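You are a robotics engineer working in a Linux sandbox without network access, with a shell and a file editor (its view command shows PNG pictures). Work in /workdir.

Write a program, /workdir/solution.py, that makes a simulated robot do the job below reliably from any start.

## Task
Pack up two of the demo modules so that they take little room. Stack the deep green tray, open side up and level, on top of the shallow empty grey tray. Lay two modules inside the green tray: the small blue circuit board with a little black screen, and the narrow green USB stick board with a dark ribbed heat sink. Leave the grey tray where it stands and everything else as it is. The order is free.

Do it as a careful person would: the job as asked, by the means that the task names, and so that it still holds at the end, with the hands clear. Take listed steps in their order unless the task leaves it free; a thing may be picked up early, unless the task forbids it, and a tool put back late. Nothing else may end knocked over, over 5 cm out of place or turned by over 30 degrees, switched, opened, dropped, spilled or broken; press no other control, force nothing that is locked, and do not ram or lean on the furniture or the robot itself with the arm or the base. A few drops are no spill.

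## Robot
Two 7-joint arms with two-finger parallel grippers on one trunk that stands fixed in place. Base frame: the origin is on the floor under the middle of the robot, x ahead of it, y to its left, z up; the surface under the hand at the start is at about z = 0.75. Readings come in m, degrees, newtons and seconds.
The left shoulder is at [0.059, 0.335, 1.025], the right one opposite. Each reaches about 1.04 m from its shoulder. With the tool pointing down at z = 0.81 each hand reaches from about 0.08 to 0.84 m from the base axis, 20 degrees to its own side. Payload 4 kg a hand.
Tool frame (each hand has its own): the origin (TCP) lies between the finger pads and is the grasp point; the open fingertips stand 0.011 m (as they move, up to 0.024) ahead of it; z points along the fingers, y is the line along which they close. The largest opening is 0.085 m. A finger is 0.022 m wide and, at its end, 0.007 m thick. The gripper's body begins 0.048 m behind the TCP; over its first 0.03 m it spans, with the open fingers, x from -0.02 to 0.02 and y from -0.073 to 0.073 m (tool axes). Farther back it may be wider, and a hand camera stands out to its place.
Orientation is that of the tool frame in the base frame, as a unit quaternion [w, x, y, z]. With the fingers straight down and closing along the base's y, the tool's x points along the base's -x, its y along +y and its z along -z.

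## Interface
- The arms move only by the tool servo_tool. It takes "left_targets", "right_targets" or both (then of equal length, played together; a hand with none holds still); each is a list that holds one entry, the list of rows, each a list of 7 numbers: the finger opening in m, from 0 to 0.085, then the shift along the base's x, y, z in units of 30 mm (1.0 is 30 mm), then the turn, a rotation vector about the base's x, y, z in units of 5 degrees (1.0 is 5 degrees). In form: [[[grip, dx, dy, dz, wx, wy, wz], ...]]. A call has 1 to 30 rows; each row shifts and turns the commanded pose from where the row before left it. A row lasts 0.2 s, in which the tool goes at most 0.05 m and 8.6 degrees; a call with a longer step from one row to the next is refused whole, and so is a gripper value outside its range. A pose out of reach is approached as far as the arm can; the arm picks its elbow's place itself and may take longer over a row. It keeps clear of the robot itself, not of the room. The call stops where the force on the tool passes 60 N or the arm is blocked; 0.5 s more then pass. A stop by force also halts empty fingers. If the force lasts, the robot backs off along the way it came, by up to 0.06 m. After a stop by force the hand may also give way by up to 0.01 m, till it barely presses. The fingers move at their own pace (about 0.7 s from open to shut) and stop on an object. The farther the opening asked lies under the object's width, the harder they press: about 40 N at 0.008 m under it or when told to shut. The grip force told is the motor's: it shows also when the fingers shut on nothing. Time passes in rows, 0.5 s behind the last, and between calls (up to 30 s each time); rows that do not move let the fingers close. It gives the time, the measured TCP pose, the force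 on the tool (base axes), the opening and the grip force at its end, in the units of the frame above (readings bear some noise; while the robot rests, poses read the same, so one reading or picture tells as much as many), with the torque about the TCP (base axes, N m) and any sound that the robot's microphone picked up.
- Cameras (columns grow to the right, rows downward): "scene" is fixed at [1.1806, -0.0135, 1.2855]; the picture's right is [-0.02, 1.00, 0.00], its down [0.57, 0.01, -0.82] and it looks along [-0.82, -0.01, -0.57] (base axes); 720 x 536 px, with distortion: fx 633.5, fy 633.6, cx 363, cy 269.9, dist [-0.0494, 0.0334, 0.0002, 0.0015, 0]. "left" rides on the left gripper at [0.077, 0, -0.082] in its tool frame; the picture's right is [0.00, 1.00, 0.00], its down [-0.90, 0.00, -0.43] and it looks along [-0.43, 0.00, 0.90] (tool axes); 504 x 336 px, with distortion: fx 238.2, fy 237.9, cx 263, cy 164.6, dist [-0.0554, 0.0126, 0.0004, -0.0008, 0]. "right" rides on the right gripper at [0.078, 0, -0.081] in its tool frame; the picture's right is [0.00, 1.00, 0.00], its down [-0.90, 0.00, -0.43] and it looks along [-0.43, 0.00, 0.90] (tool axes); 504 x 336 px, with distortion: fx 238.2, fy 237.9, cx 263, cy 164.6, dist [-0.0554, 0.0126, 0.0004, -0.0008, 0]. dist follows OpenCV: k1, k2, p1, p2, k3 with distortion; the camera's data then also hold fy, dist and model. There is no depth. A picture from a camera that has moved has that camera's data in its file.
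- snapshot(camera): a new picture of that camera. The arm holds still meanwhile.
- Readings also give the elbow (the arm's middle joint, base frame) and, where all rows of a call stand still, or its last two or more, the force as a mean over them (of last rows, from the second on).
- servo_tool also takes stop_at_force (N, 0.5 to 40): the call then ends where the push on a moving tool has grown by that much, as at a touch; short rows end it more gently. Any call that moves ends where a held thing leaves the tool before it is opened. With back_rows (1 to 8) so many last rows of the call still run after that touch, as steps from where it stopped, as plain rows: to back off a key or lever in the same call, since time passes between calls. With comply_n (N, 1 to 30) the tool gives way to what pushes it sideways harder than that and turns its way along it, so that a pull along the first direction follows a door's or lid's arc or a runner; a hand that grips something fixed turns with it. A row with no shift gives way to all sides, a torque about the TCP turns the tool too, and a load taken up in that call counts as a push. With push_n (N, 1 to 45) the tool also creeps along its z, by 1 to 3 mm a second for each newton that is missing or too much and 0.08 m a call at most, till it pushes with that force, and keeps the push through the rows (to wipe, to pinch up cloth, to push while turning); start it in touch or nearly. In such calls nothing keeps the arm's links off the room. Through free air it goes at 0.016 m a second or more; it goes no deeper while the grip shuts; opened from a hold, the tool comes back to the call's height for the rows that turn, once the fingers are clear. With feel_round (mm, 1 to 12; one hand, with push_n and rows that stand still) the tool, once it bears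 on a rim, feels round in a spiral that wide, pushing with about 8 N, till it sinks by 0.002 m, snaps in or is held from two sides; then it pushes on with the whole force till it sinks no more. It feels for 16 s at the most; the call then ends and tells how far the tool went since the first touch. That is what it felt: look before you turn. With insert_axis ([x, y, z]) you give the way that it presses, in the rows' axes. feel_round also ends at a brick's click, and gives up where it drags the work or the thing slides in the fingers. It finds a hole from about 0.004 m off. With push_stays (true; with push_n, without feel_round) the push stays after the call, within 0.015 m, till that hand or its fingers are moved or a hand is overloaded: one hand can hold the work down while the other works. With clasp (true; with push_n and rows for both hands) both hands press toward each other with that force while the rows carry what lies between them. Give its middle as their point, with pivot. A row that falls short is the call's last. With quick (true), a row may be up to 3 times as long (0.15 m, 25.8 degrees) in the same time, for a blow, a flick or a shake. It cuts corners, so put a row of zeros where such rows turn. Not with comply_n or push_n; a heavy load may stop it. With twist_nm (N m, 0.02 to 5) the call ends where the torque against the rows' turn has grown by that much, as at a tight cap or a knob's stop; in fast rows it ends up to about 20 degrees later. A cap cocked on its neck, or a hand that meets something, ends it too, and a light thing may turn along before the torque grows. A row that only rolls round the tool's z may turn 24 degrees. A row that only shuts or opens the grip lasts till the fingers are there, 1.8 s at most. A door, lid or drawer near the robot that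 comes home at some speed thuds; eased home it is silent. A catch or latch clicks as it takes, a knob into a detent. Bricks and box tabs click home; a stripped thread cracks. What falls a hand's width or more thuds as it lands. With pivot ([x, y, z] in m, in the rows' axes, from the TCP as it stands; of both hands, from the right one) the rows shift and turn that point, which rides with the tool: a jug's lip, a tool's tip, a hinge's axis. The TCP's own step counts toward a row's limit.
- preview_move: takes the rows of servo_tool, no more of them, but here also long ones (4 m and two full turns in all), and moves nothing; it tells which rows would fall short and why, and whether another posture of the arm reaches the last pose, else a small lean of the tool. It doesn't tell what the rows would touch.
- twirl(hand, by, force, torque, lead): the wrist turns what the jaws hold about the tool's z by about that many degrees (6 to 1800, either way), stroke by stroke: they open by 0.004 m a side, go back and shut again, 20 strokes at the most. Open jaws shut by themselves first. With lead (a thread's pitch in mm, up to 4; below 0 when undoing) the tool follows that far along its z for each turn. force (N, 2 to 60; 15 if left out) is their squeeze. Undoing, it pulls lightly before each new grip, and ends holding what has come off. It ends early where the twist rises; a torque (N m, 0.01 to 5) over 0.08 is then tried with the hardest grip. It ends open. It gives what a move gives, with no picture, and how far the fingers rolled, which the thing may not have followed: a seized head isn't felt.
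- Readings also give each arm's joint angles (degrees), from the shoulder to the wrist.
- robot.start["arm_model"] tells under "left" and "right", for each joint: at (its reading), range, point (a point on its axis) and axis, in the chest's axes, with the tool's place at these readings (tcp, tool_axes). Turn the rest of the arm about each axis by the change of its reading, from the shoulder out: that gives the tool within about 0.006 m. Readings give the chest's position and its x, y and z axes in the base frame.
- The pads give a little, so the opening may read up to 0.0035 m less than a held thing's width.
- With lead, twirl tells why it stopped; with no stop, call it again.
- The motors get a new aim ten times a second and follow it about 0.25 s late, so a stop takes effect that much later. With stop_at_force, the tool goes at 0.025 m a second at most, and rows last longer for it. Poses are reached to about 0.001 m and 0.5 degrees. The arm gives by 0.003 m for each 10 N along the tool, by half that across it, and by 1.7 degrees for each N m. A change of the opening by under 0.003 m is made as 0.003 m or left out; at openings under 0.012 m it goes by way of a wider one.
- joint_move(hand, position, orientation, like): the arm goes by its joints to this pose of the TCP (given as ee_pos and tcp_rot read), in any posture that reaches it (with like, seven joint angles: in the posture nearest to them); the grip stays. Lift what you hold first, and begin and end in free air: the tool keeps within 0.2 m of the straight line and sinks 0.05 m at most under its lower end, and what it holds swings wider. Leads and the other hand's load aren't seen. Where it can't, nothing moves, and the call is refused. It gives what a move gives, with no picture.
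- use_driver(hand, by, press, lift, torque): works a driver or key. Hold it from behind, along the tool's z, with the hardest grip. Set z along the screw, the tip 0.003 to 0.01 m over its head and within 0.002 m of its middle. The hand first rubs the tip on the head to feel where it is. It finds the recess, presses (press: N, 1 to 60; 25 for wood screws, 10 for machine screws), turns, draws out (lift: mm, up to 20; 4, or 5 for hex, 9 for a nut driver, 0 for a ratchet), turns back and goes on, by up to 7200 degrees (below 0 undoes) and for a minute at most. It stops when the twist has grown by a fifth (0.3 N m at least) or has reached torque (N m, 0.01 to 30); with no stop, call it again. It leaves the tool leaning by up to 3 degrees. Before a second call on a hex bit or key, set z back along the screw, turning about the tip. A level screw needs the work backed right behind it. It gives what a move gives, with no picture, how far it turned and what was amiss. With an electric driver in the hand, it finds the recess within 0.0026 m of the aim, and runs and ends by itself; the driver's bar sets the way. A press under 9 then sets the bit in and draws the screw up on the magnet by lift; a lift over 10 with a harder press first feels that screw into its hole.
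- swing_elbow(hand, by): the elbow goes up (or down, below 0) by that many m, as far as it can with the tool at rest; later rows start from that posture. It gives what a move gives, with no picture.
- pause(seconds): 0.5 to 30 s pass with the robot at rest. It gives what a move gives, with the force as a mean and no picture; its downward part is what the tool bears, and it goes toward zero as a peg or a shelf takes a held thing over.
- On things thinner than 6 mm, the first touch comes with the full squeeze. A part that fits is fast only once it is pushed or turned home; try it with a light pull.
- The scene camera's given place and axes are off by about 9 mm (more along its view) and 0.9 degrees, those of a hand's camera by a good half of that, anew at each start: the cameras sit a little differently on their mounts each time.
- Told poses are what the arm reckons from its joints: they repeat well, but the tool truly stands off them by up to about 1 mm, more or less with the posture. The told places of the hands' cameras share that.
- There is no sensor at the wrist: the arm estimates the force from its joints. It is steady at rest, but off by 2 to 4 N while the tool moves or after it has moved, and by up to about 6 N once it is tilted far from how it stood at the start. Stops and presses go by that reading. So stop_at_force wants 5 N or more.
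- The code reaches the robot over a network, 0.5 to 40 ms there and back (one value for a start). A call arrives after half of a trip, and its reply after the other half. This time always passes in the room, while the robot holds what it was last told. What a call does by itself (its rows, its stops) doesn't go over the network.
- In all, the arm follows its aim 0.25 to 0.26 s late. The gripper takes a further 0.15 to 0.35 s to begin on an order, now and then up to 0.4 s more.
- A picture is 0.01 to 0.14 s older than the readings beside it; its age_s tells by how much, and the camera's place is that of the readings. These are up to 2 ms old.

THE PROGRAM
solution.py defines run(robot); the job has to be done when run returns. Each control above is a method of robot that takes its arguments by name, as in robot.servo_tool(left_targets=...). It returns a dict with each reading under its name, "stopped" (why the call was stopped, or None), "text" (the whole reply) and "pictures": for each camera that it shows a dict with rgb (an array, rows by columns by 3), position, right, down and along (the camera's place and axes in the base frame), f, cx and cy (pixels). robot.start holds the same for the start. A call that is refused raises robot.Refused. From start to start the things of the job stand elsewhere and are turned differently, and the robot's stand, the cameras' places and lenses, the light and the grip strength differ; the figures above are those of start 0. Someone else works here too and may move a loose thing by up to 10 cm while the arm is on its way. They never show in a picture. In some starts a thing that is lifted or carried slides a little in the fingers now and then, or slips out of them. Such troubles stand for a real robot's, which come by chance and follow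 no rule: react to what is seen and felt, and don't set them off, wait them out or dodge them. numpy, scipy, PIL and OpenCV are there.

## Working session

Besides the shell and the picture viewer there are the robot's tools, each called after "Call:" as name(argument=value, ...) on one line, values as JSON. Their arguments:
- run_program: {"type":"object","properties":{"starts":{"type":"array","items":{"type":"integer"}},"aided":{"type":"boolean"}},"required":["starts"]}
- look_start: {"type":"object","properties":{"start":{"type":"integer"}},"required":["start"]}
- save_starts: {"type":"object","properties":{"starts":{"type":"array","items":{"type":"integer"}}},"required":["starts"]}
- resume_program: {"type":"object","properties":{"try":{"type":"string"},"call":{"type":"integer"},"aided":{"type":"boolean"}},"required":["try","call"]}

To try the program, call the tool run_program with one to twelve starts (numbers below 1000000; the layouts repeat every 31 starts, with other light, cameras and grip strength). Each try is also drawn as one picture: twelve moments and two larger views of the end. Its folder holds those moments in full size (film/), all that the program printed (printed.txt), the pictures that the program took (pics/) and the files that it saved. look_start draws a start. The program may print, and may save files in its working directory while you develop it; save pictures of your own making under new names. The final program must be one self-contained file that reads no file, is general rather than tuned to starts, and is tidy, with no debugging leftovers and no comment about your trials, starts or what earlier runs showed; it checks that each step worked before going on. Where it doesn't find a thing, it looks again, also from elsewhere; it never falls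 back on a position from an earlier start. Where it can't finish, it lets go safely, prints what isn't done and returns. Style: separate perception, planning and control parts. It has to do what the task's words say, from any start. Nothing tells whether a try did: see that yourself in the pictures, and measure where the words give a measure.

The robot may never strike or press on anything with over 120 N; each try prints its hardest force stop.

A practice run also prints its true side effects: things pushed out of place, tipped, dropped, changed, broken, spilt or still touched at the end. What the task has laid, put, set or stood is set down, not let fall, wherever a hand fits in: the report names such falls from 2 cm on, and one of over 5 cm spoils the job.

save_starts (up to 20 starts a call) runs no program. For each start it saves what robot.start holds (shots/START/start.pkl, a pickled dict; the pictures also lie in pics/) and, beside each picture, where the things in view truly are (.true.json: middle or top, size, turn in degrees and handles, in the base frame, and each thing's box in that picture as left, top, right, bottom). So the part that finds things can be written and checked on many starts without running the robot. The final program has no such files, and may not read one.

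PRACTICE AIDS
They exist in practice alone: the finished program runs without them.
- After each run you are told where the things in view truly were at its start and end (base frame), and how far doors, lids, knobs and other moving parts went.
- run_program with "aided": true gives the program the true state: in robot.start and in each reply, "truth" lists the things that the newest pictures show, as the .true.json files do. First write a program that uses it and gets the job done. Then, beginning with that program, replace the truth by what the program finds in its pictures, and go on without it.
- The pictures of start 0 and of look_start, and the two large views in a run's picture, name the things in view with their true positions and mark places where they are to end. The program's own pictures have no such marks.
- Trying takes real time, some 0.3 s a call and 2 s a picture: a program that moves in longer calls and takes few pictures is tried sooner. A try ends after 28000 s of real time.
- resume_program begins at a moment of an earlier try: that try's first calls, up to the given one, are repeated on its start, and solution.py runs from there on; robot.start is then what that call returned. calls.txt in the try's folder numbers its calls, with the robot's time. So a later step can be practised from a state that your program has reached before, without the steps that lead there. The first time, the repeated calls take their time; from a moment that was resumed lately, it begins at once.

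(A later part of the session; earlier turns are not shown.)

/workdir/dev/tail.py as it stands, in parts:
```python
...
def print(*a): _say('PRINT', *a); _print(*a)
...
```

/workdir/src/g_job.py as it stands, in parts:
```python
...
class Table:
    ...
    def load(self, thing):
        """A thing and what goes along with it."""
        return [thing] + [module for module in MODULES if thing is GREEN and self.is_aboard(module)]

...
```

View /workdir/runs/039_start418/film.png

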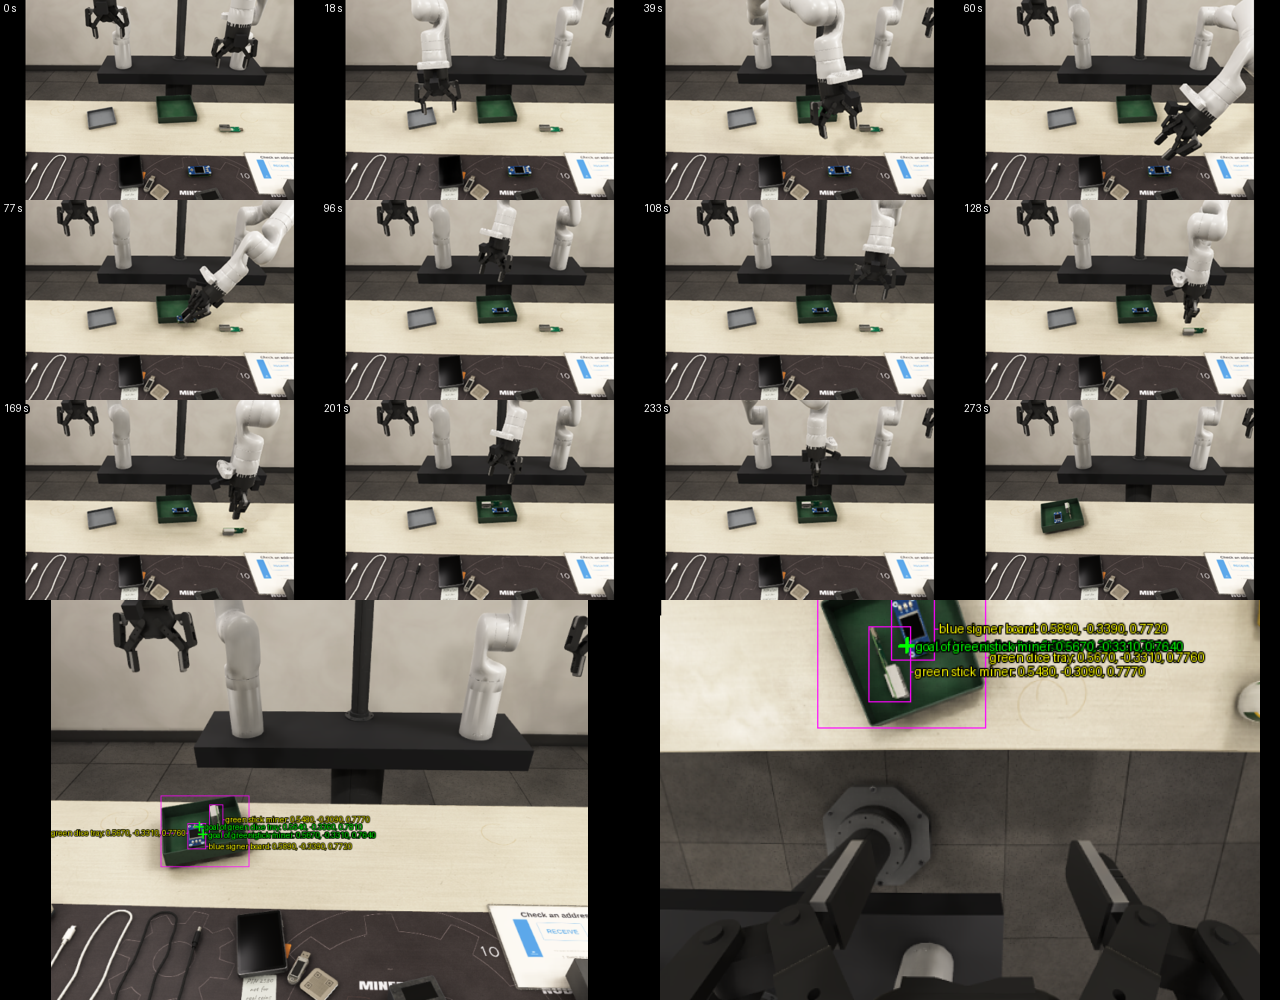

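View /workdir/runs/039_start423/film.png

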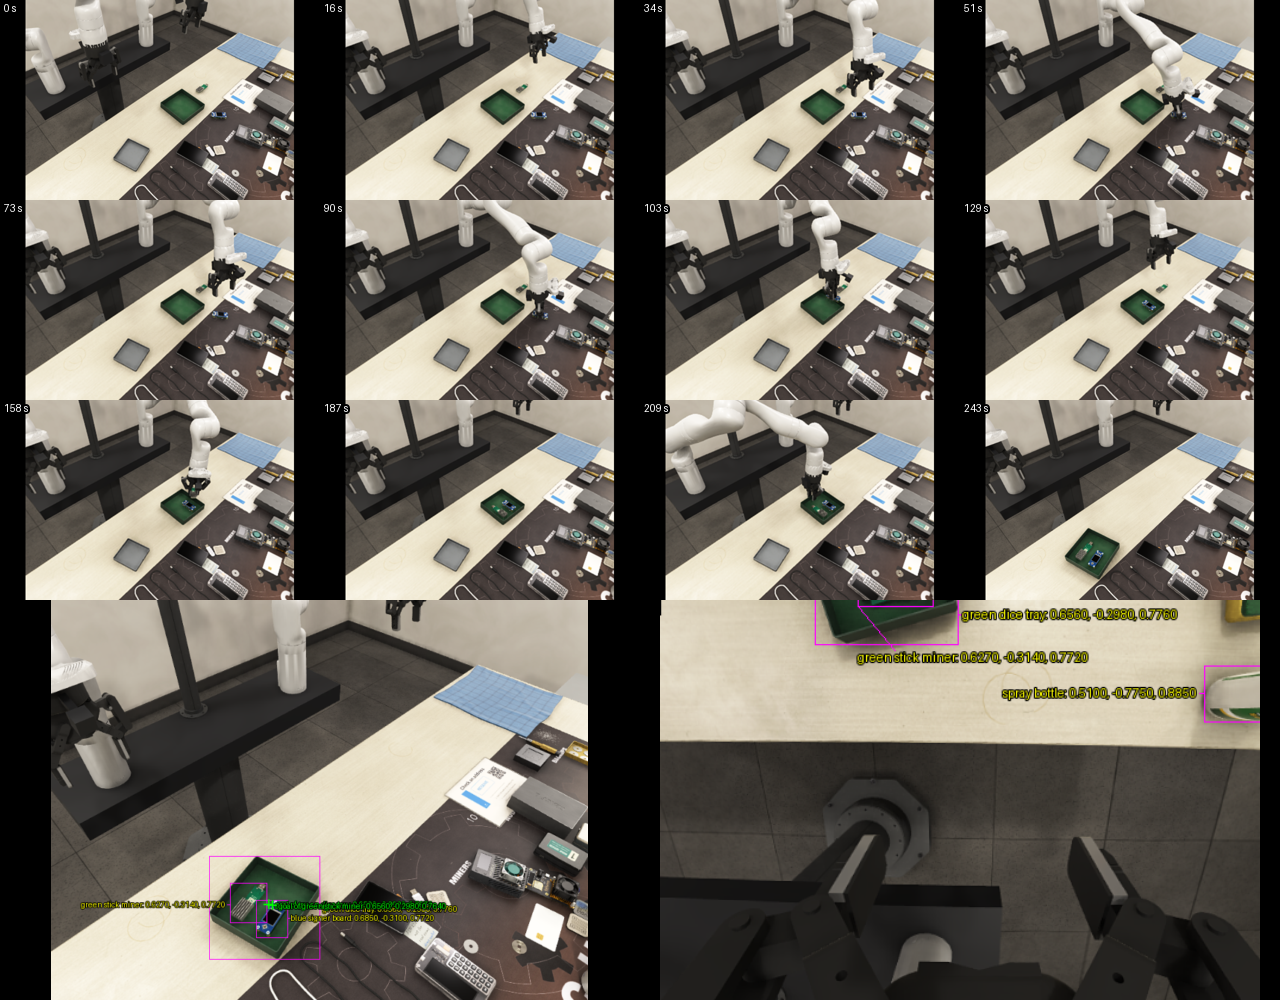

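```bash
cd /workdir && sed -n 1,200p dev/tail.py | head -150; ls runs | tail -30; ls runs/039_start418; cat runs/039_start418/printed.txt
```

```text
# ---------------- development logging ----------------
import pickle, time, traceback
_NAMES = {'blue signer board': BOARD, 'green stick miner': STICK, 'green dice tray': GREEN, 'grey plate tray': GREY}
_T, _LINES, _VIEWS, _STATE = {}, [], [], {'t': 0, 'n': 0, 'pics': 0}
_SHORT = {BOARD: 'board', STICK: 'stick', GREEN: 'green', GREY: 'grey'}
def _say(*a): _LINES.append('%3d %5.1f ' % (_STATE['n'], _STATE['t']) + ' '.join(str(x) for x in a))
def _mm(v): return '(' + ' '.join('%.0f' % (1000 * x) for x in v) + ')'
def _upd(r):
    for t in r.get('truth') or []:
        if t['name'] in _NAMES and 'centre' in t: _T[_NAMES[t['name']]] = t
def _err(th, pose):
    if pose is None: return 'None'
    s = _mm(th.middle(pose)) + ' y%.0f l%.0f' % (bearing(pose[:3, 0]), np.degrees(np.arccos(np.clip(pose[2, 2], -1, 1))))
    if th in _T:
        t = _T[th]
        s += ' E' + _mm(th.middle(pose) - t['centre']) + '%.0f T%.0f' % (wrap(bearing(pose[:3, 0]) - t['yaw'] - 90 * (th is STICK), 90 if th.is_tray else 360), t['tilt'])
    return s
def _st(s): return _mm(s.position) + ' h%.0f t%.0f' % (s.heading, s.tilt)
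class _Proxy:
    def __init__(s, robot): s._r = robot; s.start = robot.start; s.Refused = robot.Refused; _upd(robot.start)
    def __getattr__(s, name):
        def call(**k):
            r = getattr(s._r, name)(**k); _STATE['n'] += 1; _STATE['t'] = r.get('t', _STATE['t']); _upd(r)
            if name == 'snapshot': _STATE['pics'] += 1; _STATE['truth'] = r.get('truth')
            odd = [l for l in r['text'].split('\n') if not l.startswith(('left_', 'right_', 't:', 'chest', 'left joints', 'right joints', 'truth'))]
            if name != 'snapshot' and (r.get('stopped') or any('sound' in l or 'reach' in l for l in odd)): _say('   reply', r.get('stopped'), [l[:150] for l in odd])
            return r
        return call
_fit = fit
_LAST = {}
def fit(views, thing, pose, sigmas=COARSE):
    s = _fit(views, thing, pose, sigmas); _LAST['fit'] = s
    import sys
    who = sys._getframe(1).f_code.co_name
    if who == 'fit': who = sys._getframe(2).f_code.co_name
    if who not in ('<listcomp>', '<genexpr>', 'detect', 'measure', 'detect_tumbled'): _say('   fit', who, _SHORT[thing], 'q%.2f s%.2f d%.0f' % (s.quality, s.share, 1000 * thing.shift(pose, s.pose)), _err(thing, s.pose))
    return s
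_measure = measure
_follow = find_slide
def find_slide(th, held, before, after):
    s = _follow(th, held, before, after); h = held if s is None else s @ held
    _say('   slide', _SHORT[th], '%.0f' % (1000 * th.shift(h, held)), _err(th, after.tool @ h))
    return s
def measure(views, thing, pose, points, floors):
    s = _measure(views, thing, pose, points, floors)
    if s.quality > 0.6: _say('   measure', len(views), _SHORT[thing], 'q%.2f s%.2f' % (s.quality, s.share), _err(thing, s.pose))
    return s
def _wrap(owner, name, before=None, after=None):
    f = getattr(owner, name) if owner else globals()[name]
    def g(*a, **k):
        if before: _say(before(*a))
        t0 = time.process_time(); r = f(*a, **k); dt = time.process_time() - t0
        if after:
            m = after(r, *a)
            if m: _say(m, '[%.0fs]' % dt if dt > 3 else '')
        return r
    setattr(owner, name, g) if owner else globals().__setitem__(name, g)
_wrap(Job, 'transfer', before=lambda j, th: 'TRANSFER ' + _SHORT[th])
_wrap(Search, 'inspect', before=lambda j, th, p: ' inspect %s %s' % (_SHORT[th], _mm(p)))
_wrap(Search, 'is_worth_a_visit', after=lambda r, s, th, p: None if r else ' glance rejected ' + _mm(p))
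_wrap(Camera, 'calibrate', after=lambda r, c, v: ' calibrate %d %s %s' % (len(v), c.calibrated, _mm(c.mount_error[:3, 3])))
_wrap(None, 'plan_grip', after=lambda g, *a: ' grip ' + ('None' if g is None else '%s %s w%.0f o%.0f sq%.0f gap%.0f' % (g.reach.side, _st(g.stance), g.width * 1000, g.opening * 1000, 1000 * a[1].shift(a[2], g.squared(a[2])), 1000 * gap(a[3], g.stance.pose, hand_boxes(g.opening)))))
_wrap(None, 'plan_route', after=lambda r, reach, start, goal, th, held, *a: ' route ' + ('None' if r is None else '%d level %.0f to %s' % (len(r), 1000 * (th.bottom(r[0].pose @ held) - TABLE), _st(goal))))
_wrap(None, 'plan_drag', after=lambda d, *a: ' DRAG ' + ('None' if d is None else '%s %s -> %s' % (d[0].side, _st(d[1]), _st(d[2]))))
_wrap(Arm, 'lower', after=lambda r, a, s: '  lowered %.1f F%s' % (1000 * r, a.reading[a.side + '_ft_force']))
_wrap(Arm, 'set_fingers', after=lambda r, a, o: None if o == WIDEST and a.aim[2, 3] > 0.85 else '  fingers %.0f -> %.1f' % (1000 * o, 1000 * a.opening))
_play = Arm.play
def _play2(a, poses, **k):
    r = _play(a, poses, **k)
    if r == FELL_SHORT: _say('   reply FELL', a.side, _mm((a.measured() - poses[-1])[:3, 3]), len(poses), a.reading[a.side + '_joint angles'], '\n', a.reading['text'][:400].replace('\n', ' | '))
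    return r
Arm.play = _play2
_look = Arm.look
def _look2(a):
    v = _look(a)
    _VIEWS.append(dict(n=_STATE['n'], side=a.side, rgb=v.rgb.clip(0, 255).astype(np.uint8), open=(v.open * 255).astype(np.uint8), pose=v.pose, tool=v.tool, lens=v.lens, truth=_STATE.get('truth'), poses={_SHORT[k]: p for k, p in _STATE['job'].table.poses.items()}, opening=a.opening, joints=a.reading[a.side + '_joint angles']))
    return v
Arm.look = _look2
_init = Job.__init__
def _init2(j, robot): _STATE['job'] = j; _init(j, robot)
Job.__init__ = _init2
_print = print
def print(*a): _say('PRINT', *a); _print(*a)
_run = run
def run(robot):
    try: _run(_Proxy(robot))
    except Exception:
        _say(traceback.format_exc()); _print(traceback.format_exc()[-700:])
    finally:
        _say('END pics', _STATE['pics'])
        open('log.txt', 'w').write('\n'.join(_LINES) + '\n')
        pickle.dump(dict(views=_VIEWS, clutter=_STATE['job'].table.clutter), open('log.pkl', 'wb'))
036_start301
036_start302
036_start303
036_start304
037_start123
037_start126
038_start305
038_start306
038_start308
038_start309
038_start310
038_start311
038_start312
038_start313
038_start314
038_start316
038_start317
038_start318
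039_start412
039_start413
039_start414
039_start415
039_start416
039_start417
039_start418
039_start419
039_start420
039_start421
039_start422
039_start423
calls.txt
film
film.png
pics
printed.txt
solution.py
Setback: the USB stick board slipped out of the fingers.
Done: both modules lie in the green tray, which stands on the grey tray.
```

```bash
cd /workdir && for d in runs/03[5-8]_start*; do [ -f $d/log.txt ] && echo "$d first: $(grep -m1 'measure . stick' $d/log.txt | cut -c12-) || last: $(grep 'measure . stick' $d/log.txt | tail -1| cut -c12-)"; done; python3 - <<'E'
import json,glob
f=sorted(glob.glob('/workdir/shots/*/pics/*scene*.true.json'))[0]
print(f)
d=json.load(open(f))
d=d if isinstance(d,list) else d.get('things',d)
for t in d:
    if 'stick' in t['name'] or 'signer board' in t['name']: print(t)
E
```

```text
runs/035_start129 first:  || last: 
runs/035_start276 first:  || last: 
runs/036_start121 first:   measure 1 stick q0.95 s0.85 (669 208 758) y90 l0 E(0 0 0)0 T90 || last:   measure 6 stick q0.96 s0.86 (613 -255 773) y-41 l0 E(0 0 1)0 T90
runs/036_start129 first:   measure 6 stick q0.69 s0.73 (668 259 758) y90 l0 E(-1 1 0)0 T90 || last:   measure 6 stick q0.95 s0.84 (541 -209 773) y135 l0 E(2 1 1)-1 T90
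runs/036_start276 first:   measure 1 stick q0.96 s0.84 (671 207 758) y90 l0 E(2 -1 0)0 T90 || last:   measure 6 stick q0.96 s0.85 (634 -216 773) y52 l0 E(3 3 1)0 T90
runs/036_start300 first:   measure 6 stick q0.76 s0.76 (719 257 758) y90 l0 E(0 -1 0)0 T90 || last:   measure 6 stick q0.93 s0.88 (759 -276 773) y-158 l180 E(3 -1 1)-180 T90
runs/036_start301 first:   measure 1 stick q0.96 s0.82 (671 210 758) y91 l0 E(2 2 0)1 T90 || last:   measure 6 stick q0.95 s0.85 (533 -316 773) y92 l0 E(1 1 1)0 T90
runs/036_start302 first:   measure 6 stick q0.80 s0.75 (621 205 758) y89 l0 E(2 -3 0)-1 T90 || last:   measure 6 stick q0.94 s0.85 (599 -432 773) y172 l0 E(2 -1 1)0 T90
runs/036_start303 first:   measure 1 stick q0.96 s0.84 (671 210 758) y90 l0 E(2 2 0)-0 T90 || last:   measure 6 stick q0.96 s0.85 (547 -337 773) y79 l0 E(2 -1 1)0 T90
runs/036_start304 first:   measure 6 stick q0.70 s0.78 (670 204 758) y90 l0 E(1 -4 0)-0 T90 || last:   measure 6 stick q0.96 s0.85 (583 -298 773) y124 l0 E(-2 1 1)0 T90
runs/037_start123 first:   measure 1 stick q0.94 s0.83 (396 622 758) y135 l0 E(-1 1 0)0 T90 || last:   measure 6 stick q0.95 s0.85 (855 157 773) y96 l0 E(-0 1 1)-1 T90
runs/037_start126 first:   measure 1 stick q0.96 s0.83 (672 259 758) y91 l0 E(3 1 0)1 T90 || last:   measure 6 stick q0.95 s0.85 (587 -346 773) y164 l0 E(1 2 1)-1 T90
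runs/038_start305 first:   measure 6 stick q0.82 s0.76 (720 157 758) y90 l0 E(1 -1 0)-0 T90 || last:   measure 6 stick q0.94 s0.85 (579 -392 773) y5 l0 E(0 1 1)-0 T90
runs/038_start306 first:   measure 1 stick q0.96 s0.83 (720 161 758) y90 l0 E(1 3 0)-0 T90 || last:   measure 6 stick q0.95 s0.85 (672 -426 773) y106 l0 E(4 0 1)-1 T90
runs/038_start308 first:   measure 6 stick q0.93 s0.76 (670 156 758) y90 l0 E(1 -2 0)-0 T90 || last:   measure 6 stick q0.95 s0.85 (619 -177 773) y-17 l0 E(1 2 1)-0 T90
runs/038_start309 first:   measure 1 stick q0.96 s0.84 (397 623 758) y136 l0 E(-0 2 0)1 T90 || last:   measure 6 stick q0.95 s0.85 (856 162 773) y-86 l0 E(0 -1 1)-0 T90
runs/038_start310 first:   measure 6 stick q0.74 s0.77 (619 153 758) y90 l0 E(-0 -5 0)0 T90 || last:   measure 6 stick q0.96 s0.84 (494 -130 773) y88 l0 E(-0 1 1)-0 T90
runs/038_start311 first:   measure 6 stick q0.75 s0.79 (669 157 758) y89 l0 E(0 -1 0)-1 T90 || last:   measure 6 stick q0.96 s0.85 (568 -349 773) y67 l0 E(1 0 1)-0 T90
runs/038_start312 first:   measure 1 stick q0.96 s0.83 (670 258 758) y90 l0 E(1 0 0)-0 T90 || last:   measure 6 stick q0.95 s0.85 (586 -349 773) y163 l0 E(1 1 1)-1 T90
runs/038_start313 first:   measure 6 stick q0.80 s0.78 (622 207 758) y89 l0 E(3 -1 0)-1 T90 || last:   measure 6 stick q0.96 s0.84 (473 -216 773) y60 l0 E(3 1 1)0 T90
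runs/038_start314 first:   measure 6 stick q0.76 s0.76 (670 156 758) y89 l0 E(1 -2 0)-1 T90 || last:   measure 6 stick q0.96 s0.86 (700 -311 773) y131 l0 E(1 2 1)-1 T90
runs/038_start316 first:   measure 6 stick q0.82 s0.78 (718 256 758) y90 l0 E(-1 -2 0)-0 T90 || last:   measure 6 stick q0.95 s0.86 (717 -185 773) y-34 l0 E(1 0 1)-1 T90
runs/038_start317 first:   measure 1 stick q0.96 s0.84 (619 210 758) y91 l0 E(-0 2 0)1 T90 || last:   measure 6 stick q0.94 s0.84 (627 -119 773) y-175 l0 E(2 1 1)-1 T90
runs/038_start318 first:   measure 6 stick q0.78 s0.73 (663 250 758) y89 l0 E(-6 -8 0)-1 T90 || last:   measure 6 stick q0.95 s0.85 (522 -264 773) y96 l0 E(3 2 1)0 T90
/workdir/shots/0/pics/000_scene.true.json
{'name': 'blue signer board', 'centre': [0.765, -0.095, 0.759], 'size': [0.066, 0.029, 0.016], 'yaw': -98.0, 'tilt': 0, 'foot_top_z': [0.751, 0.767], 'box': [257, 446, 326, 483]}
{'name': 'green stick miner', 'centre': [0.619, 0.158, 0.758], 'size': [0.026, 0.017, 0.086], 'yaw': 0.0, 'tilt': 90, 'foot_top_z': [0.75, 0.767], 'box': [480, 353, 555, 377]}
```

Call:
run_program(starts=[424,425,426,427,428,429,430,431,432], aided=false)

```text
start 424: the program ran to its end; ended at 298 s after 274 calls; force stops 0; side effects: none; picture: runs/040_start424/film.png
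truly, at the start (base frame, m): green dice tray middle [0.704, 0.021, 0.764], turned -134.0 degrees; grey plate tray middle [0.755, -0.302, 0.756], turned 113.0 degrees; blue signer board middle [0.902, 0.128, 0.759], turned 81.0 degrees; green dice tray top [0.704, 0.021, 0.752], turned -44.0 degrees; green stick miner middle [0.719, 0.258, 0.758], turned 0.0 degrees
truly, at the end (base frame, m): green dice tray middle [0.759, -0.302, 0.776], turned -156.0 degrees; grey plate tray middle [0.755, -0.302, 0.756], turned 113.0 degrees; blue signer board middle [0.768, -0.328, 0.772], turned 23.0 degrees; green dice tray top [0.759, -0.302, 0.764], turned -66.0 degrees; green stick miner middle [0.749, -0.278, 0.772], turned 113.0 degrees; spray bottle trigger middle [0.61, -0.688, 0.975], turned to -0.0 degrees (shut 0.0, open 20.0); spray bottle middle [0.61, -0.725, 0.885], turned -90.0 degrees; grey signer memory card middle [0.741, -0.339, 0.768], turned -67.0 degrees
truly, parts that move: spray bottle trigger turns from 0 (shut) to 20 (open) degrees: -0 at the start, -0 to -0 on the way, -0 at the end; cased miner fan turns from 0 (shut) to 360 (open) degrees: 0 at the start, 0 to 0 on the way, 0 at the end; signer select button slides from 0 (shut) to 0 (open) mm: -0 at the start, -0 to -0 on the way, -0 at the end; touchscreen wallet side button slides from 0 (shut) to 0 (open) mm: -0 at the start, -0 to -0 on the way, -0 at the end; cased miner reset button slides from 0 (shut) to 1 (open) mm: -0 at the start, -0 to -0 on the way, -0 at the end; cased miner page button slides from 0 (shut) to 1 (open) mm: -0 at the start, -0 to -0 on the way, -0 at the end; signer a key slides from 0 (shut) to 0 (open) mm: -0 at the start, -0 to -0 on the way, -0 at the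 end; signer b key slides from 0 (shut) to 0 (open) mm: -0 at the start, -0 to -0 on the way, -0 at the end
Setback: the green tray slipped out of the fingers.
Setback: the green tray slipped out of the fingers.
Done: both modules lie in the green tray, which stands on the grey tray.

start 425: the program ran to its end; ended at 273 s after 221 calls; force stops 0; side effects: none; picture: runs/040_start425/film.png
truly, at the start (base frame, m): green dice tray middle [0.606, -0.145, 0.764], turned 7.0 degrees; grey plate tray middle [0.552, -0.328, 0.756], turned 2.0 degrees; blue signer board middle [0.856, 0.162, 0.759], turned 113.0 degrees; green dice tray top [0.606, -0.145, 0.752], turned 97.0 degrees; green stick miner middle [0.669, 0.208, 0.758], turned 0.0 degrees; round power plug middle [0.859, -0.235, 0.755], turned 90.0 degrees; white charging plug middle [0.861, -0.435, 0.754], turned 90.0 degrees; black touchscreen wallet middle [0.866, -0.137, 0.756], turned -169.0 degrees
truly, at the end (base frame, m): green dice tray middle [0.55, -0.325, 0.776], turned 3.0 degrees; grey plate tray middle [0.552, -0.328, 0.756], turned 2.0 degrees; blue signer board middle [0.576, -0.302, 0.772], turned 92.0 degrees; green dice tray top [0.55, -0.325, 0.764], turned 93.0 degrees; green stick miner middle [0.523, -0.314, 0.772], turned 1.0 degrees; signer a key middle [0.57, -0.325, 0.78], slid to -0.0 (shut 0.0, open 0.0); signer b key middle [0.577, -0.325, 0.78], slid to -0.0 (shut 0.0, open 0.0); signer c key middle [0.583, -0.325, 0.78], slid to -0.0 (shut 0.0, open 0.0); grey signer memory card middle [0.577, -0.33, 0.768], turned 2.0 degrees; signer select button middle [0.575, -0.279, 0.782], slid to -0.0 (shut 0.0, open 0.0); spray bottle middle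 [0.56, -0.775, 0.885], turned -90.0 degrees
truly, parts that move: wallet down key slides from 0 (shut) to 1 (open) mm: -0 at the start, -0 to -0 on the way, -0 at the end; wallet ok key slides from 0 (shut) to 1 (open) mm: -0 at the start, -0 to -0 on the way, -0 at the end; wallet on key slides from 0 (shut) to 1 (open) mm: -0 at the start, -0 to -0 on the way, -0 at the end; cased miner fan turns from 0 (shut) to 360 (open) degrees: 0 at the start, 0 to 0 on the way, 0 at the end; signer select button slides from 0 (shut) to 0 (open) mm: -0 at the start, -0 to -0 on the way, -0 at the end; touchscreen wallet side button slides from 0 (shut) to 0 (open) mm: -0 at the start, -0 to -0 on the way, -0 at the end; cased miner reset button slides from 0 (shut) to 1 (open) mm: -0 at the start, -0 to -0 on the way, -0 at the end; cased miner page button slides from 0 (shut) to 1 (open) mm: -0 at the start, -0 to -0 on the way, -0 at the end
Setback: the USB stick board is not where it was.
Done: both modules lie in the green tray, which stands on the grey tray.

start 426: the program ran to its end; ended at 329 s after 305 calls; force stops 0; side effects: none; picture: runs/040_start426/film.png
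truly, at the start (base frame, m): green dice tray middle [0.58, -0.009, 0.764], turned -44.0 degrees; grey plate tray middle [0.609, -0.404, 0.756], turned -9.0 degrees; blue signer board middle [0.767, 0.095, 0.759], turned 127.0 degrees; green dice tray top [0.58, -0.009, 0.752], turned 46.0 degrees; green stick miner middle [0.619, 0.208, 0.758], turned 0.0 degrees; round power plug middle [0.809, -0.235, 0.755], turned 90.0 degrees; white charging plug middle [0.811, -0.435, 0.754], turned 90.0 degrees; touchscreen wallet side button middle [0.781, -0.107, 0.757], slid to -0.0 (shut 0.0, open 0.0); black touchscreen wallet middle [0.816, -0.137, 0.756], turned -169.0 degrees; chip card reader middle [0.8, -0.516, 0.771], turned 180.0 degrees; orange opening pick middle [0.827, -0.104, 0.751], turned 176.0 degrees; laminated guide board middle [0.807, 0.33, 0.752], turned 180.0 degrees; round power lead middle [0.922, -0.281, 0.753]; rubber stamp middle [0.76, -0.63, 0.79], turned -90.0 degrees; clear usb dongle middle [0.858, -0.077, 0.755], turned 68.0 degrees; white charging lead middle [0.922, -0.39, 0.753]
truly, at the end (base frame, m): green dice tray middle [0.61, -0.404, 0.776], turned -9.0 degrees; grey plate tray middle [0.609, -0.404, 0.756], turned -9.0 degrees; blue signer board middle [0.635, -0.382, 0.772], turned 170.0 degrees; green dice tray top [0.61, -0.404, 0.764], turned 81.0 degrees; green stick miner middle [0.597, -0.427, 0.772], turned 81.0 degrees; spray bottle trigger middle [0.51, -0.738, 0.975], turned to -0.0 degrees (shut 0.0, open 20.0); grey signer memory card middle [0.663, -0.387, 0.768], turned 80.0 degrees; spray bottle middle [0.51, -0.775, 0.885], turned -90.0 degrees
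truly, parts that move: touchscreen wallet side button slides from 0 (shut) to 0 (open) mm: -0 at the start, -0 to -0 on the way, -0 at the end; spray bottle trigger turns from 0 (shut) to 20 (open) degrees: -0 at the start, -0 to -0 on the way, -0 at the end; cased miner fan turns from 0 (shut) to 360 (open) degrees: 0 at the start, 0 to 0 on the way, 0 at the end; wallet on key slides from 0 (shut) to 1 (open) mm: -0 at the start, -0 to -0 on the way, -0 at the end; wallet ok key slides from 0 (shut) to 1 (open) mm: -0 at the start, -0 to -0 on the way, -0 at the end; wallet down key slides from 0 (shut) to 1 (open) mm: -0 at the start, -0 to -0 on the way, -0 at the end; centre punch tip slides from 0 (shut) to 12 (open) mm: -0 at the start, -0 to -0 on the way, -0 at the end; signer select button slides from 0 (shut) to 0 (open) mm: -0 at the start, -0 to -0 on the way, -0 at the end
Setback: the blue board slipped out of the fingers.
Setback: the USB stick board is not where it was.
Setback: the USB stick board slipped out of the fingers.
Done: both modules lie in the green tray, which stands on the grey tray.

start 427: the program ran to its end; ended at 223 s after 187 calls; force stops 0; side effects: none; picture: runs/040_start427/film.png
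truly, at the start (base frame, m): green dice tray middle [0.591, -0.067, 0.764], turned 84.0 degrees; grey plate tray middle [0.565, -0.349, 0.756], turned 80.0 degrees; blue signer board middle [0.813, 0.106, 0.759], turned -88.0 degrees; green dice tray top [0.591, -0.067, 0.752], turned 174.0 degrees; green stick miner middle [0.669, 0.208, 0.758], turned 0.0 degrees; round power plug middle [0.86, -0.235, 0.755], turned 90.0 degrees; black touchscreen wallet middle [0.866, -0.137, 0.756], turned -169.0 degrees; laminated guide board middle [0.857, 0.33, 0.752], turned 180.0 degrees; orange opening pick middle [0.877, -0.104, 0.751], turned 176.0 degrees; white charging plug middle [0.861, -0.435, 0.754], turned 90.0 degrees
truly, at the end (base frame, m): green dice tray middle [0.568, -0.351, 0.776], turned 80.0 degrees; grey plate tray middle [0.565, -0.349, 0.756], turned 80.0 degrees; blue signer board middle [0.545, -0.324, 0.772], turned -101.0 degrees; green dice tray top [0.568, -0.351, 0.764], turned 170.0 degrees; green stick miner middle [0.591, -0.362, 0.772], turned -11.0 degrees; spray bottle middle [0.56, -0.775, 0.885], turned -90.0 degrees
truly, parts that move: cased miner fan turns from 0 (shut) to 360 (open) degrees: 0 at the start, 0 to 0 on the way, 0 at the end; touchscreen wallet side button slides from 0 (shut) to 0 (open) mm: -0 at the start, -0 to -0 on the way, -0 at the end; wallet on key slides from 0 (shut) to 1 (open) mm: -0 at the start, -0 to -0 on the way, -0 at the end; centre punch tip slides from 0 (shut) to 12 (open) mm: -0 at the start, -0 to -0 on the way, -0 at the end; signer select button slides from 0 (shut) to 0 (open) mm: -0 at the start, -0 to -0 on the way, -0 at the end; cased miner reset button slides from 0 (shut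) to 1 (open) mm: -0 at the start, -0 to -0 on the way, -0 at the end; cased miner page button slides from 0 (shut) to 1 (open) mm: -0 at the start, -0 to -0 on the way, -0 at the end; signer b key slides from 0 (shut) to 0 (open) mm: -0 at the start, -0 to -0 on the way, -0 at the end
Done: both modules lie in the green tray, which stands on the grey tray.

start 428: the program ran to its end; ended at 365 s after 313 calls; force stops 0; side effects: none; picture: runs/040_start428/film.png
truly, at the start (base frame, m): green dice tray middle [0.625, -0.003, 0.764], turned 78.0 degrees; grey plate tray middle [0.619, -0.29, 0.756], turned -145.0 degrees; blue signer board middle [0.892, 0.058, 0.759], turned 92.0 degrees; green dice tray top [0.625, -0.003, 0.752], turned 168.0 degrees; green stick miner middle [0.669, 0.208, 0.758], turned 0.0 degrees
truly, at the end (base frame, m): green dice tray middle [0.619, -0.29, 0.776], turned 125.0 degrees; grey plate tray middle [0.619, -0.29, 0.756], turned -145.0 degrees; blue signer board middle [0.639, -0.273, 0.772], turned 124.0 degrees; green dice tray top [0.619, -0.29, 0.764], turned -145.0 degrees; green stick miner middle [0.592, -0.296, 0.777], turned 33.0 degrees; grey signer memory card middle [0.655, -0.296, 0.768], turned 34.0 degrees; spray bottle middle [0.56, -0.775, 0.885], turned -90.0 degrees
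truly, parts that move: cased miner fan turns from 0 (shut) to 360 (open) degrees: 0 at the start, 0 to 0 on the way, 0 at the end; touchscreen wallet side button slides from 0 (shut) to 0 (open) mm: -0 at the start, -0 to -0 on the way, -0 at the end; wallet on key slides from 0 (shut) to 1 (open) mm: -0 at the start, -0 to -0 on the way, -0 at the end; wallet ok key slides from 0 (shut) to 1 (open) mm: -0 at the start, -0 to -0 on the way, -0 at the end; wallet down key slides from 0 (shut) to 1 (open) mm: -0 at the start, -0 to -0 on the way, -0 at the end; wallet f key slides from 0 (shut) to 1 (open) mm: -0 at the start, -0 to -0 on the way, -0 at the end; centre punch tip slides from 0 (shut) to 12 (open) mm: -0 at the start, -0 to -0 on the way, -0 at the end; signer select button slides from 0 (shut) to 0 (open) mm: -0 at the start, -0 to -0 on the way, -0 at the end
Setback: the USB stick board is not where it was.
Setback: the USB stick board slipped out of the fingers.
Setback: the USB stick board slipped out of the fingers.
Done: both modules lie in the green tray, which stands on the grey tray.

start 429: the program ran to its end; ended at 209 s after 180 calls; force stops 0; side effects: none; picture: runs/040_start429/film.png
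truly, at the start (base frame, m): green dice tray middle [0.746, -0.072, 0.764], turned 3.0 degrees; grey plate tray middle [0.586, -0.362, 0.756], turned 94.0 degrees; blue signer board middle [0.88, 0.002, 0.759], turned -14.0 degrees; green dice tray top [0.746, -0.072, 0.752], turned 93.0 degrees; green stick miner middle [0.719, 0.158, 0.758], turned 0.0 degrees
truly, at the end (base frame, m): green dice tray middle [0.586, -0.363, 0.776], turned 4.0 degrees; grey plate tray middle [0.586, -0.362, 0.756], turned 94.0 degrees; blue signer board middle [0.606, -0.342, 0.772], turned 10.0 degrees; green dice tray top [0.586, -0.363, 0.764], turned 94.0 degrees; green stick miner middle [0.575, -0.388, 0.772], turned -86.0 degrees; grey signer memory card middle [0.578, -0.347, 0.768], turned -80.0 degrees; spray bottle trigger middle [0.61, -0.788, 0.975], turned to -0.0 degrees (shut 0.0, open 20.0)
truly, parts that move: spray bottle trigger turns from 0 (shut) to 20 (open) degrees: -0 at the start, -0 to -0 on the way, -0 at the end; wallet ok key slides from 0 (shut) to 1 (open) mm: -0 at the start, -0 to -0 on the way, -0 at the end; wallet on key slides from 0 (shut) to 1 (open) mm: -0 at the start, -0 to -0 on the way, -0 at the end; cased miner fan turns from 0 (shut) to 360 (open) degrees: 0 at the start, 0 to 0 on the way, 0 at the end; touchscreen wallet side button slides from 0 (shut) to 0 (open) mm: -0 at the start, -0 to -0 on the way, -0 at the end; wallet f key slides from 0 (shut) to 1 (open) mm: -0 at the start, -0 to -0 on the way, -0 at the end; signer select button slides from 0 (shut) to 0 (open) mm: -0 at the start, -0 to -0 on the way, -0 at the end; signer b key slides from 0 (shut) to 0 (open) mm: -0 at the start, -0 to -0 on the way,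 -0 at the end
Setback: the blue board slipped out of the fingers.
Done: both modules lie in the green tray, which stands on the grey tray.

start 430: the program ran to its end; ended at 245 s after 193 calls; force stops 0; side effects: none; picture: runs/040_start430/film.png
truly, at the start (base frame, m): green dice tray middle [0.715, -0.133, 0.764], turned -60.0 degrees; grey plate tray middle [0.693, -0.425, 0.756], turned 106.0 degrees; blue signer board middle [0.922, 0.135, 0.759], turned 2.0 degrees; green dice tray top [0.715, -0.133, 0.752], turned 30.0 degrees; green stick miner middle [0.719, 0.158, 0.758], turned 0.0 degrees; round power plug middle [0.91, -0.285, 0.755], turned 90.0 degrees; black touchscreen wallet middle [0.916, -0.187, 0.756], turned -169.0 degrees; orange opening pick middle [0.927, -0.154, 0.751], turned 176.0 degrees; white charging plug middle [0.911, -0.485, 0.754], turned 90.0 degrees
truly, at the end (base frame, m): green dice tray middle [0.696, -0.423, 0.776], turned -74.0 degrees; grey plate tray middle [0.693, -0.425, 0.756], turned 106.0 degrees; blue signer board middle [0.71, -0.399, 0.772], turned -75.0 degrees; green dice tray top [0.696, -0.423, 0.764], turned 16.0 degrees; green stick miner middle [0.678, -0.444, 0.772], turned 16.0 degrees
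truly, parts that move: wallet down key slides from 0 (shut) to 1 (open) mm: -0 at the start, -0 to -0 on the way, -0 at the end; wallet on key slides from 0 (shut) to 1 (open) mm: -0 at the start, -0 to -0 on the way, -0 at the end; wallet ok key slides from 0 (shut) to 1 (open) mm: -0 at the start, -0 to -0 on the way, -0 at the end; wallet f key slides from 0 (shut) to 1 (open) mm: -0 at the start, -0 to -0 on the way, -0 at the end; touchscreen wallet side button slides from 0 (shut) to 0 (open) mm: -0 at the start, -0 to -0 on the way, -0 at the end; cased miner fan turns from 0 (shut) to 360 (open) degrees: 0 at the start, 0 to 0 on the way, 0 at the end; bare miner board fan turns from 0 (shut) to 360 (open) degrees: 0 at the start, 0 to 0 on the way, 0 at the end; signer select button slides from 0 (shut) to 0 (open) mm: -0 at the start, -0 to -0 on the way, -0 at the end
Done: both modules lie in the green tray, which stands on the grey tray.

start 431: the program ran to its end; ended at 213 s after 184 calls; force stops 0; side effects: none; picture: runs/040_start431/film.png
truly, at the start (base frame, m): green dice tray middle [0.717, 0.04, 0.764], turned 84.0 degrees; grey plate tray middle [0.642, -0.247, 0.756], turned -127.0 degrees; blue signer board middle [0.973, 0.238, 0.759], turned -71.0 degrees; green dice tray top [0.717, 0.04, 0.752], turned 174.0 degrees; green stick miner middle [0.669, 0.208, 0.758], turned 0.0 degrees; black touchscreen wallet middle [0.866, -0.137, 0.756], turned -169.0 degrees; round power plug middle [0.859, -0.235, 0.755], turned 90.0 degrees; orange opening pick middle [0.877, -0.104, 0.751], turned 176.0 degrees
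truly, at the end (base frame, m): green dice tray middle [0.643, -0.247, 0.776], turned 53.0 degrees; grey plate tray middle [0.642, -0.247, 0.756], turned -127.0 degrees; blue signer board middle [0.664, -0.262, 0.772], turned -128.0 degrees; green dice tray top [0.643, -0.247, 0.764], turned 143.0 degrees; green stick miner middle [0.63, -0.222, 0.772], turned -38.0 degrees; spray bottle middle [0.56, -0.775, 0.885], turned -90.0 degrees
truly, parts that move: cased miner fan turns from 0 (shut) to 360 (open) degrees: 0 at the start, 0 to 0 on the way, 0 at the end; wallet on key slides from 0 (shut) to 1 (open) mm: -0 at the start, -0 to -0 on the way, -0 at the end; touchscreen wallet side button slides from 0 (shut) to 0 (open) mm: -0 at the start, -0 to -0 on the way, -0 at the end; signer select button slides from 0 (shut) to 0 (open) mm: -0 at the start, -0 to -0 on the way, -0 at the end; wallet ok key slides from 0 (shut) to 1 (open) mm: -0 at the start, -0 to -0 on the way, -0 at the end; bare miner board fan turns from 0 (shut) to 360 (open) degrees: 0 at the start, 0 to 0 on the way, 0 at the end; signer c key slides from 0 (shut) to 0 (open) mm: -0 at the start, -0 to -0 on the way, -0 at the end; signer b key slides from 0 (shut) to 0 (open) mm: -0 at the start, -0 to -0 on the way, -0 at the end
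Done: both modules lie in the green tray, which stands on the grey tray.

start 432: the program ran to its end; ended at 347 s after 307 calls; force stops 0; side effects: none; picture: runs/040_start432/film.png
truly, at the start (base frame, m): green dice tray middle [0.552, 0.03, 0.764], turned 80.0 degrees; grey plate tray middle [0.644, -0.163, 0.756], turned -14.0 degrees; blue signer board middle [0.846, 0.083, 0.759], turned -8.0 degrees; green dice tray top [0.552, 0.03, 0.752], turned 170.0 degrees; green stick miner middle [0.669, 0.158, 0.758], turned 0.0 degrees; black touchscreen wallet middle [0.866, -0.187, 0.756], turned -169.0 degrees; orange opening pick middle [0.877, -0.154, 0.751], turned 176.0 degrees; round power plug middle [0.859, -0.285, 0.755], turned 90.0 degrees
truly, at the end (base frame, m): green dice tray middle [0.644, -0.165, 0.776], turned 77.0 degrees; grey plate tray middle [0.644, -0.163, 0.756], turned -14.0 degrees; blue signer board middle [0.67, -0.143, 0.772], turned -14.0 degrees; green dice tray top [0.644, -0.165, 0.764], turned 167.0 degrees; green stick miner middle [0.616, -0.196, 0.772], turned 76.0 degrees
truly, parts that move: cased miner fan turns from 0 (shut) to 360 (open) degrees: 0 at the start, 0 to 0 on the way, 0 at the end; touchscreen wallet side button slides from 0 (shut) to 0 (open) mm: -0 at the start, -0 to -0 on the way, -0 at the end; signer select button slides from 0 (shut) to 0 (open) mm: -0 at the start, -0 to -0 on the way, -0 at the end; cased miner reset button slides from 0 (shut) to 1 (open) mm: -0 at the start, -0 to -0 on the way, -0 at the end; cased miner page button slides from 0 (shut) to 1 (open) mm: -0 at the start, -0 to -0 on the way, -0 at the end; signer b key slides from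 0 (shut) to 0 (open) mm: -0 at the start, -0 to -0 on the way, -0 at the end; signer a key slides from 0 (shut) to 0 (open) mm: -0 at the start, -0 to -0 on the way, -0 at the end; signer c key slides from 0 (shut) to 0 (open) mm: -0 at the start, -0 to -0 on the way, -0 at the end
Setback: the blue board slipped out of the fingers.
Setback: the blue board slipped out of the fingers.
Setback: the blue board slipped out of the fingers.
Done: both modules lie in the green tray, which stands on the grey tray.
```

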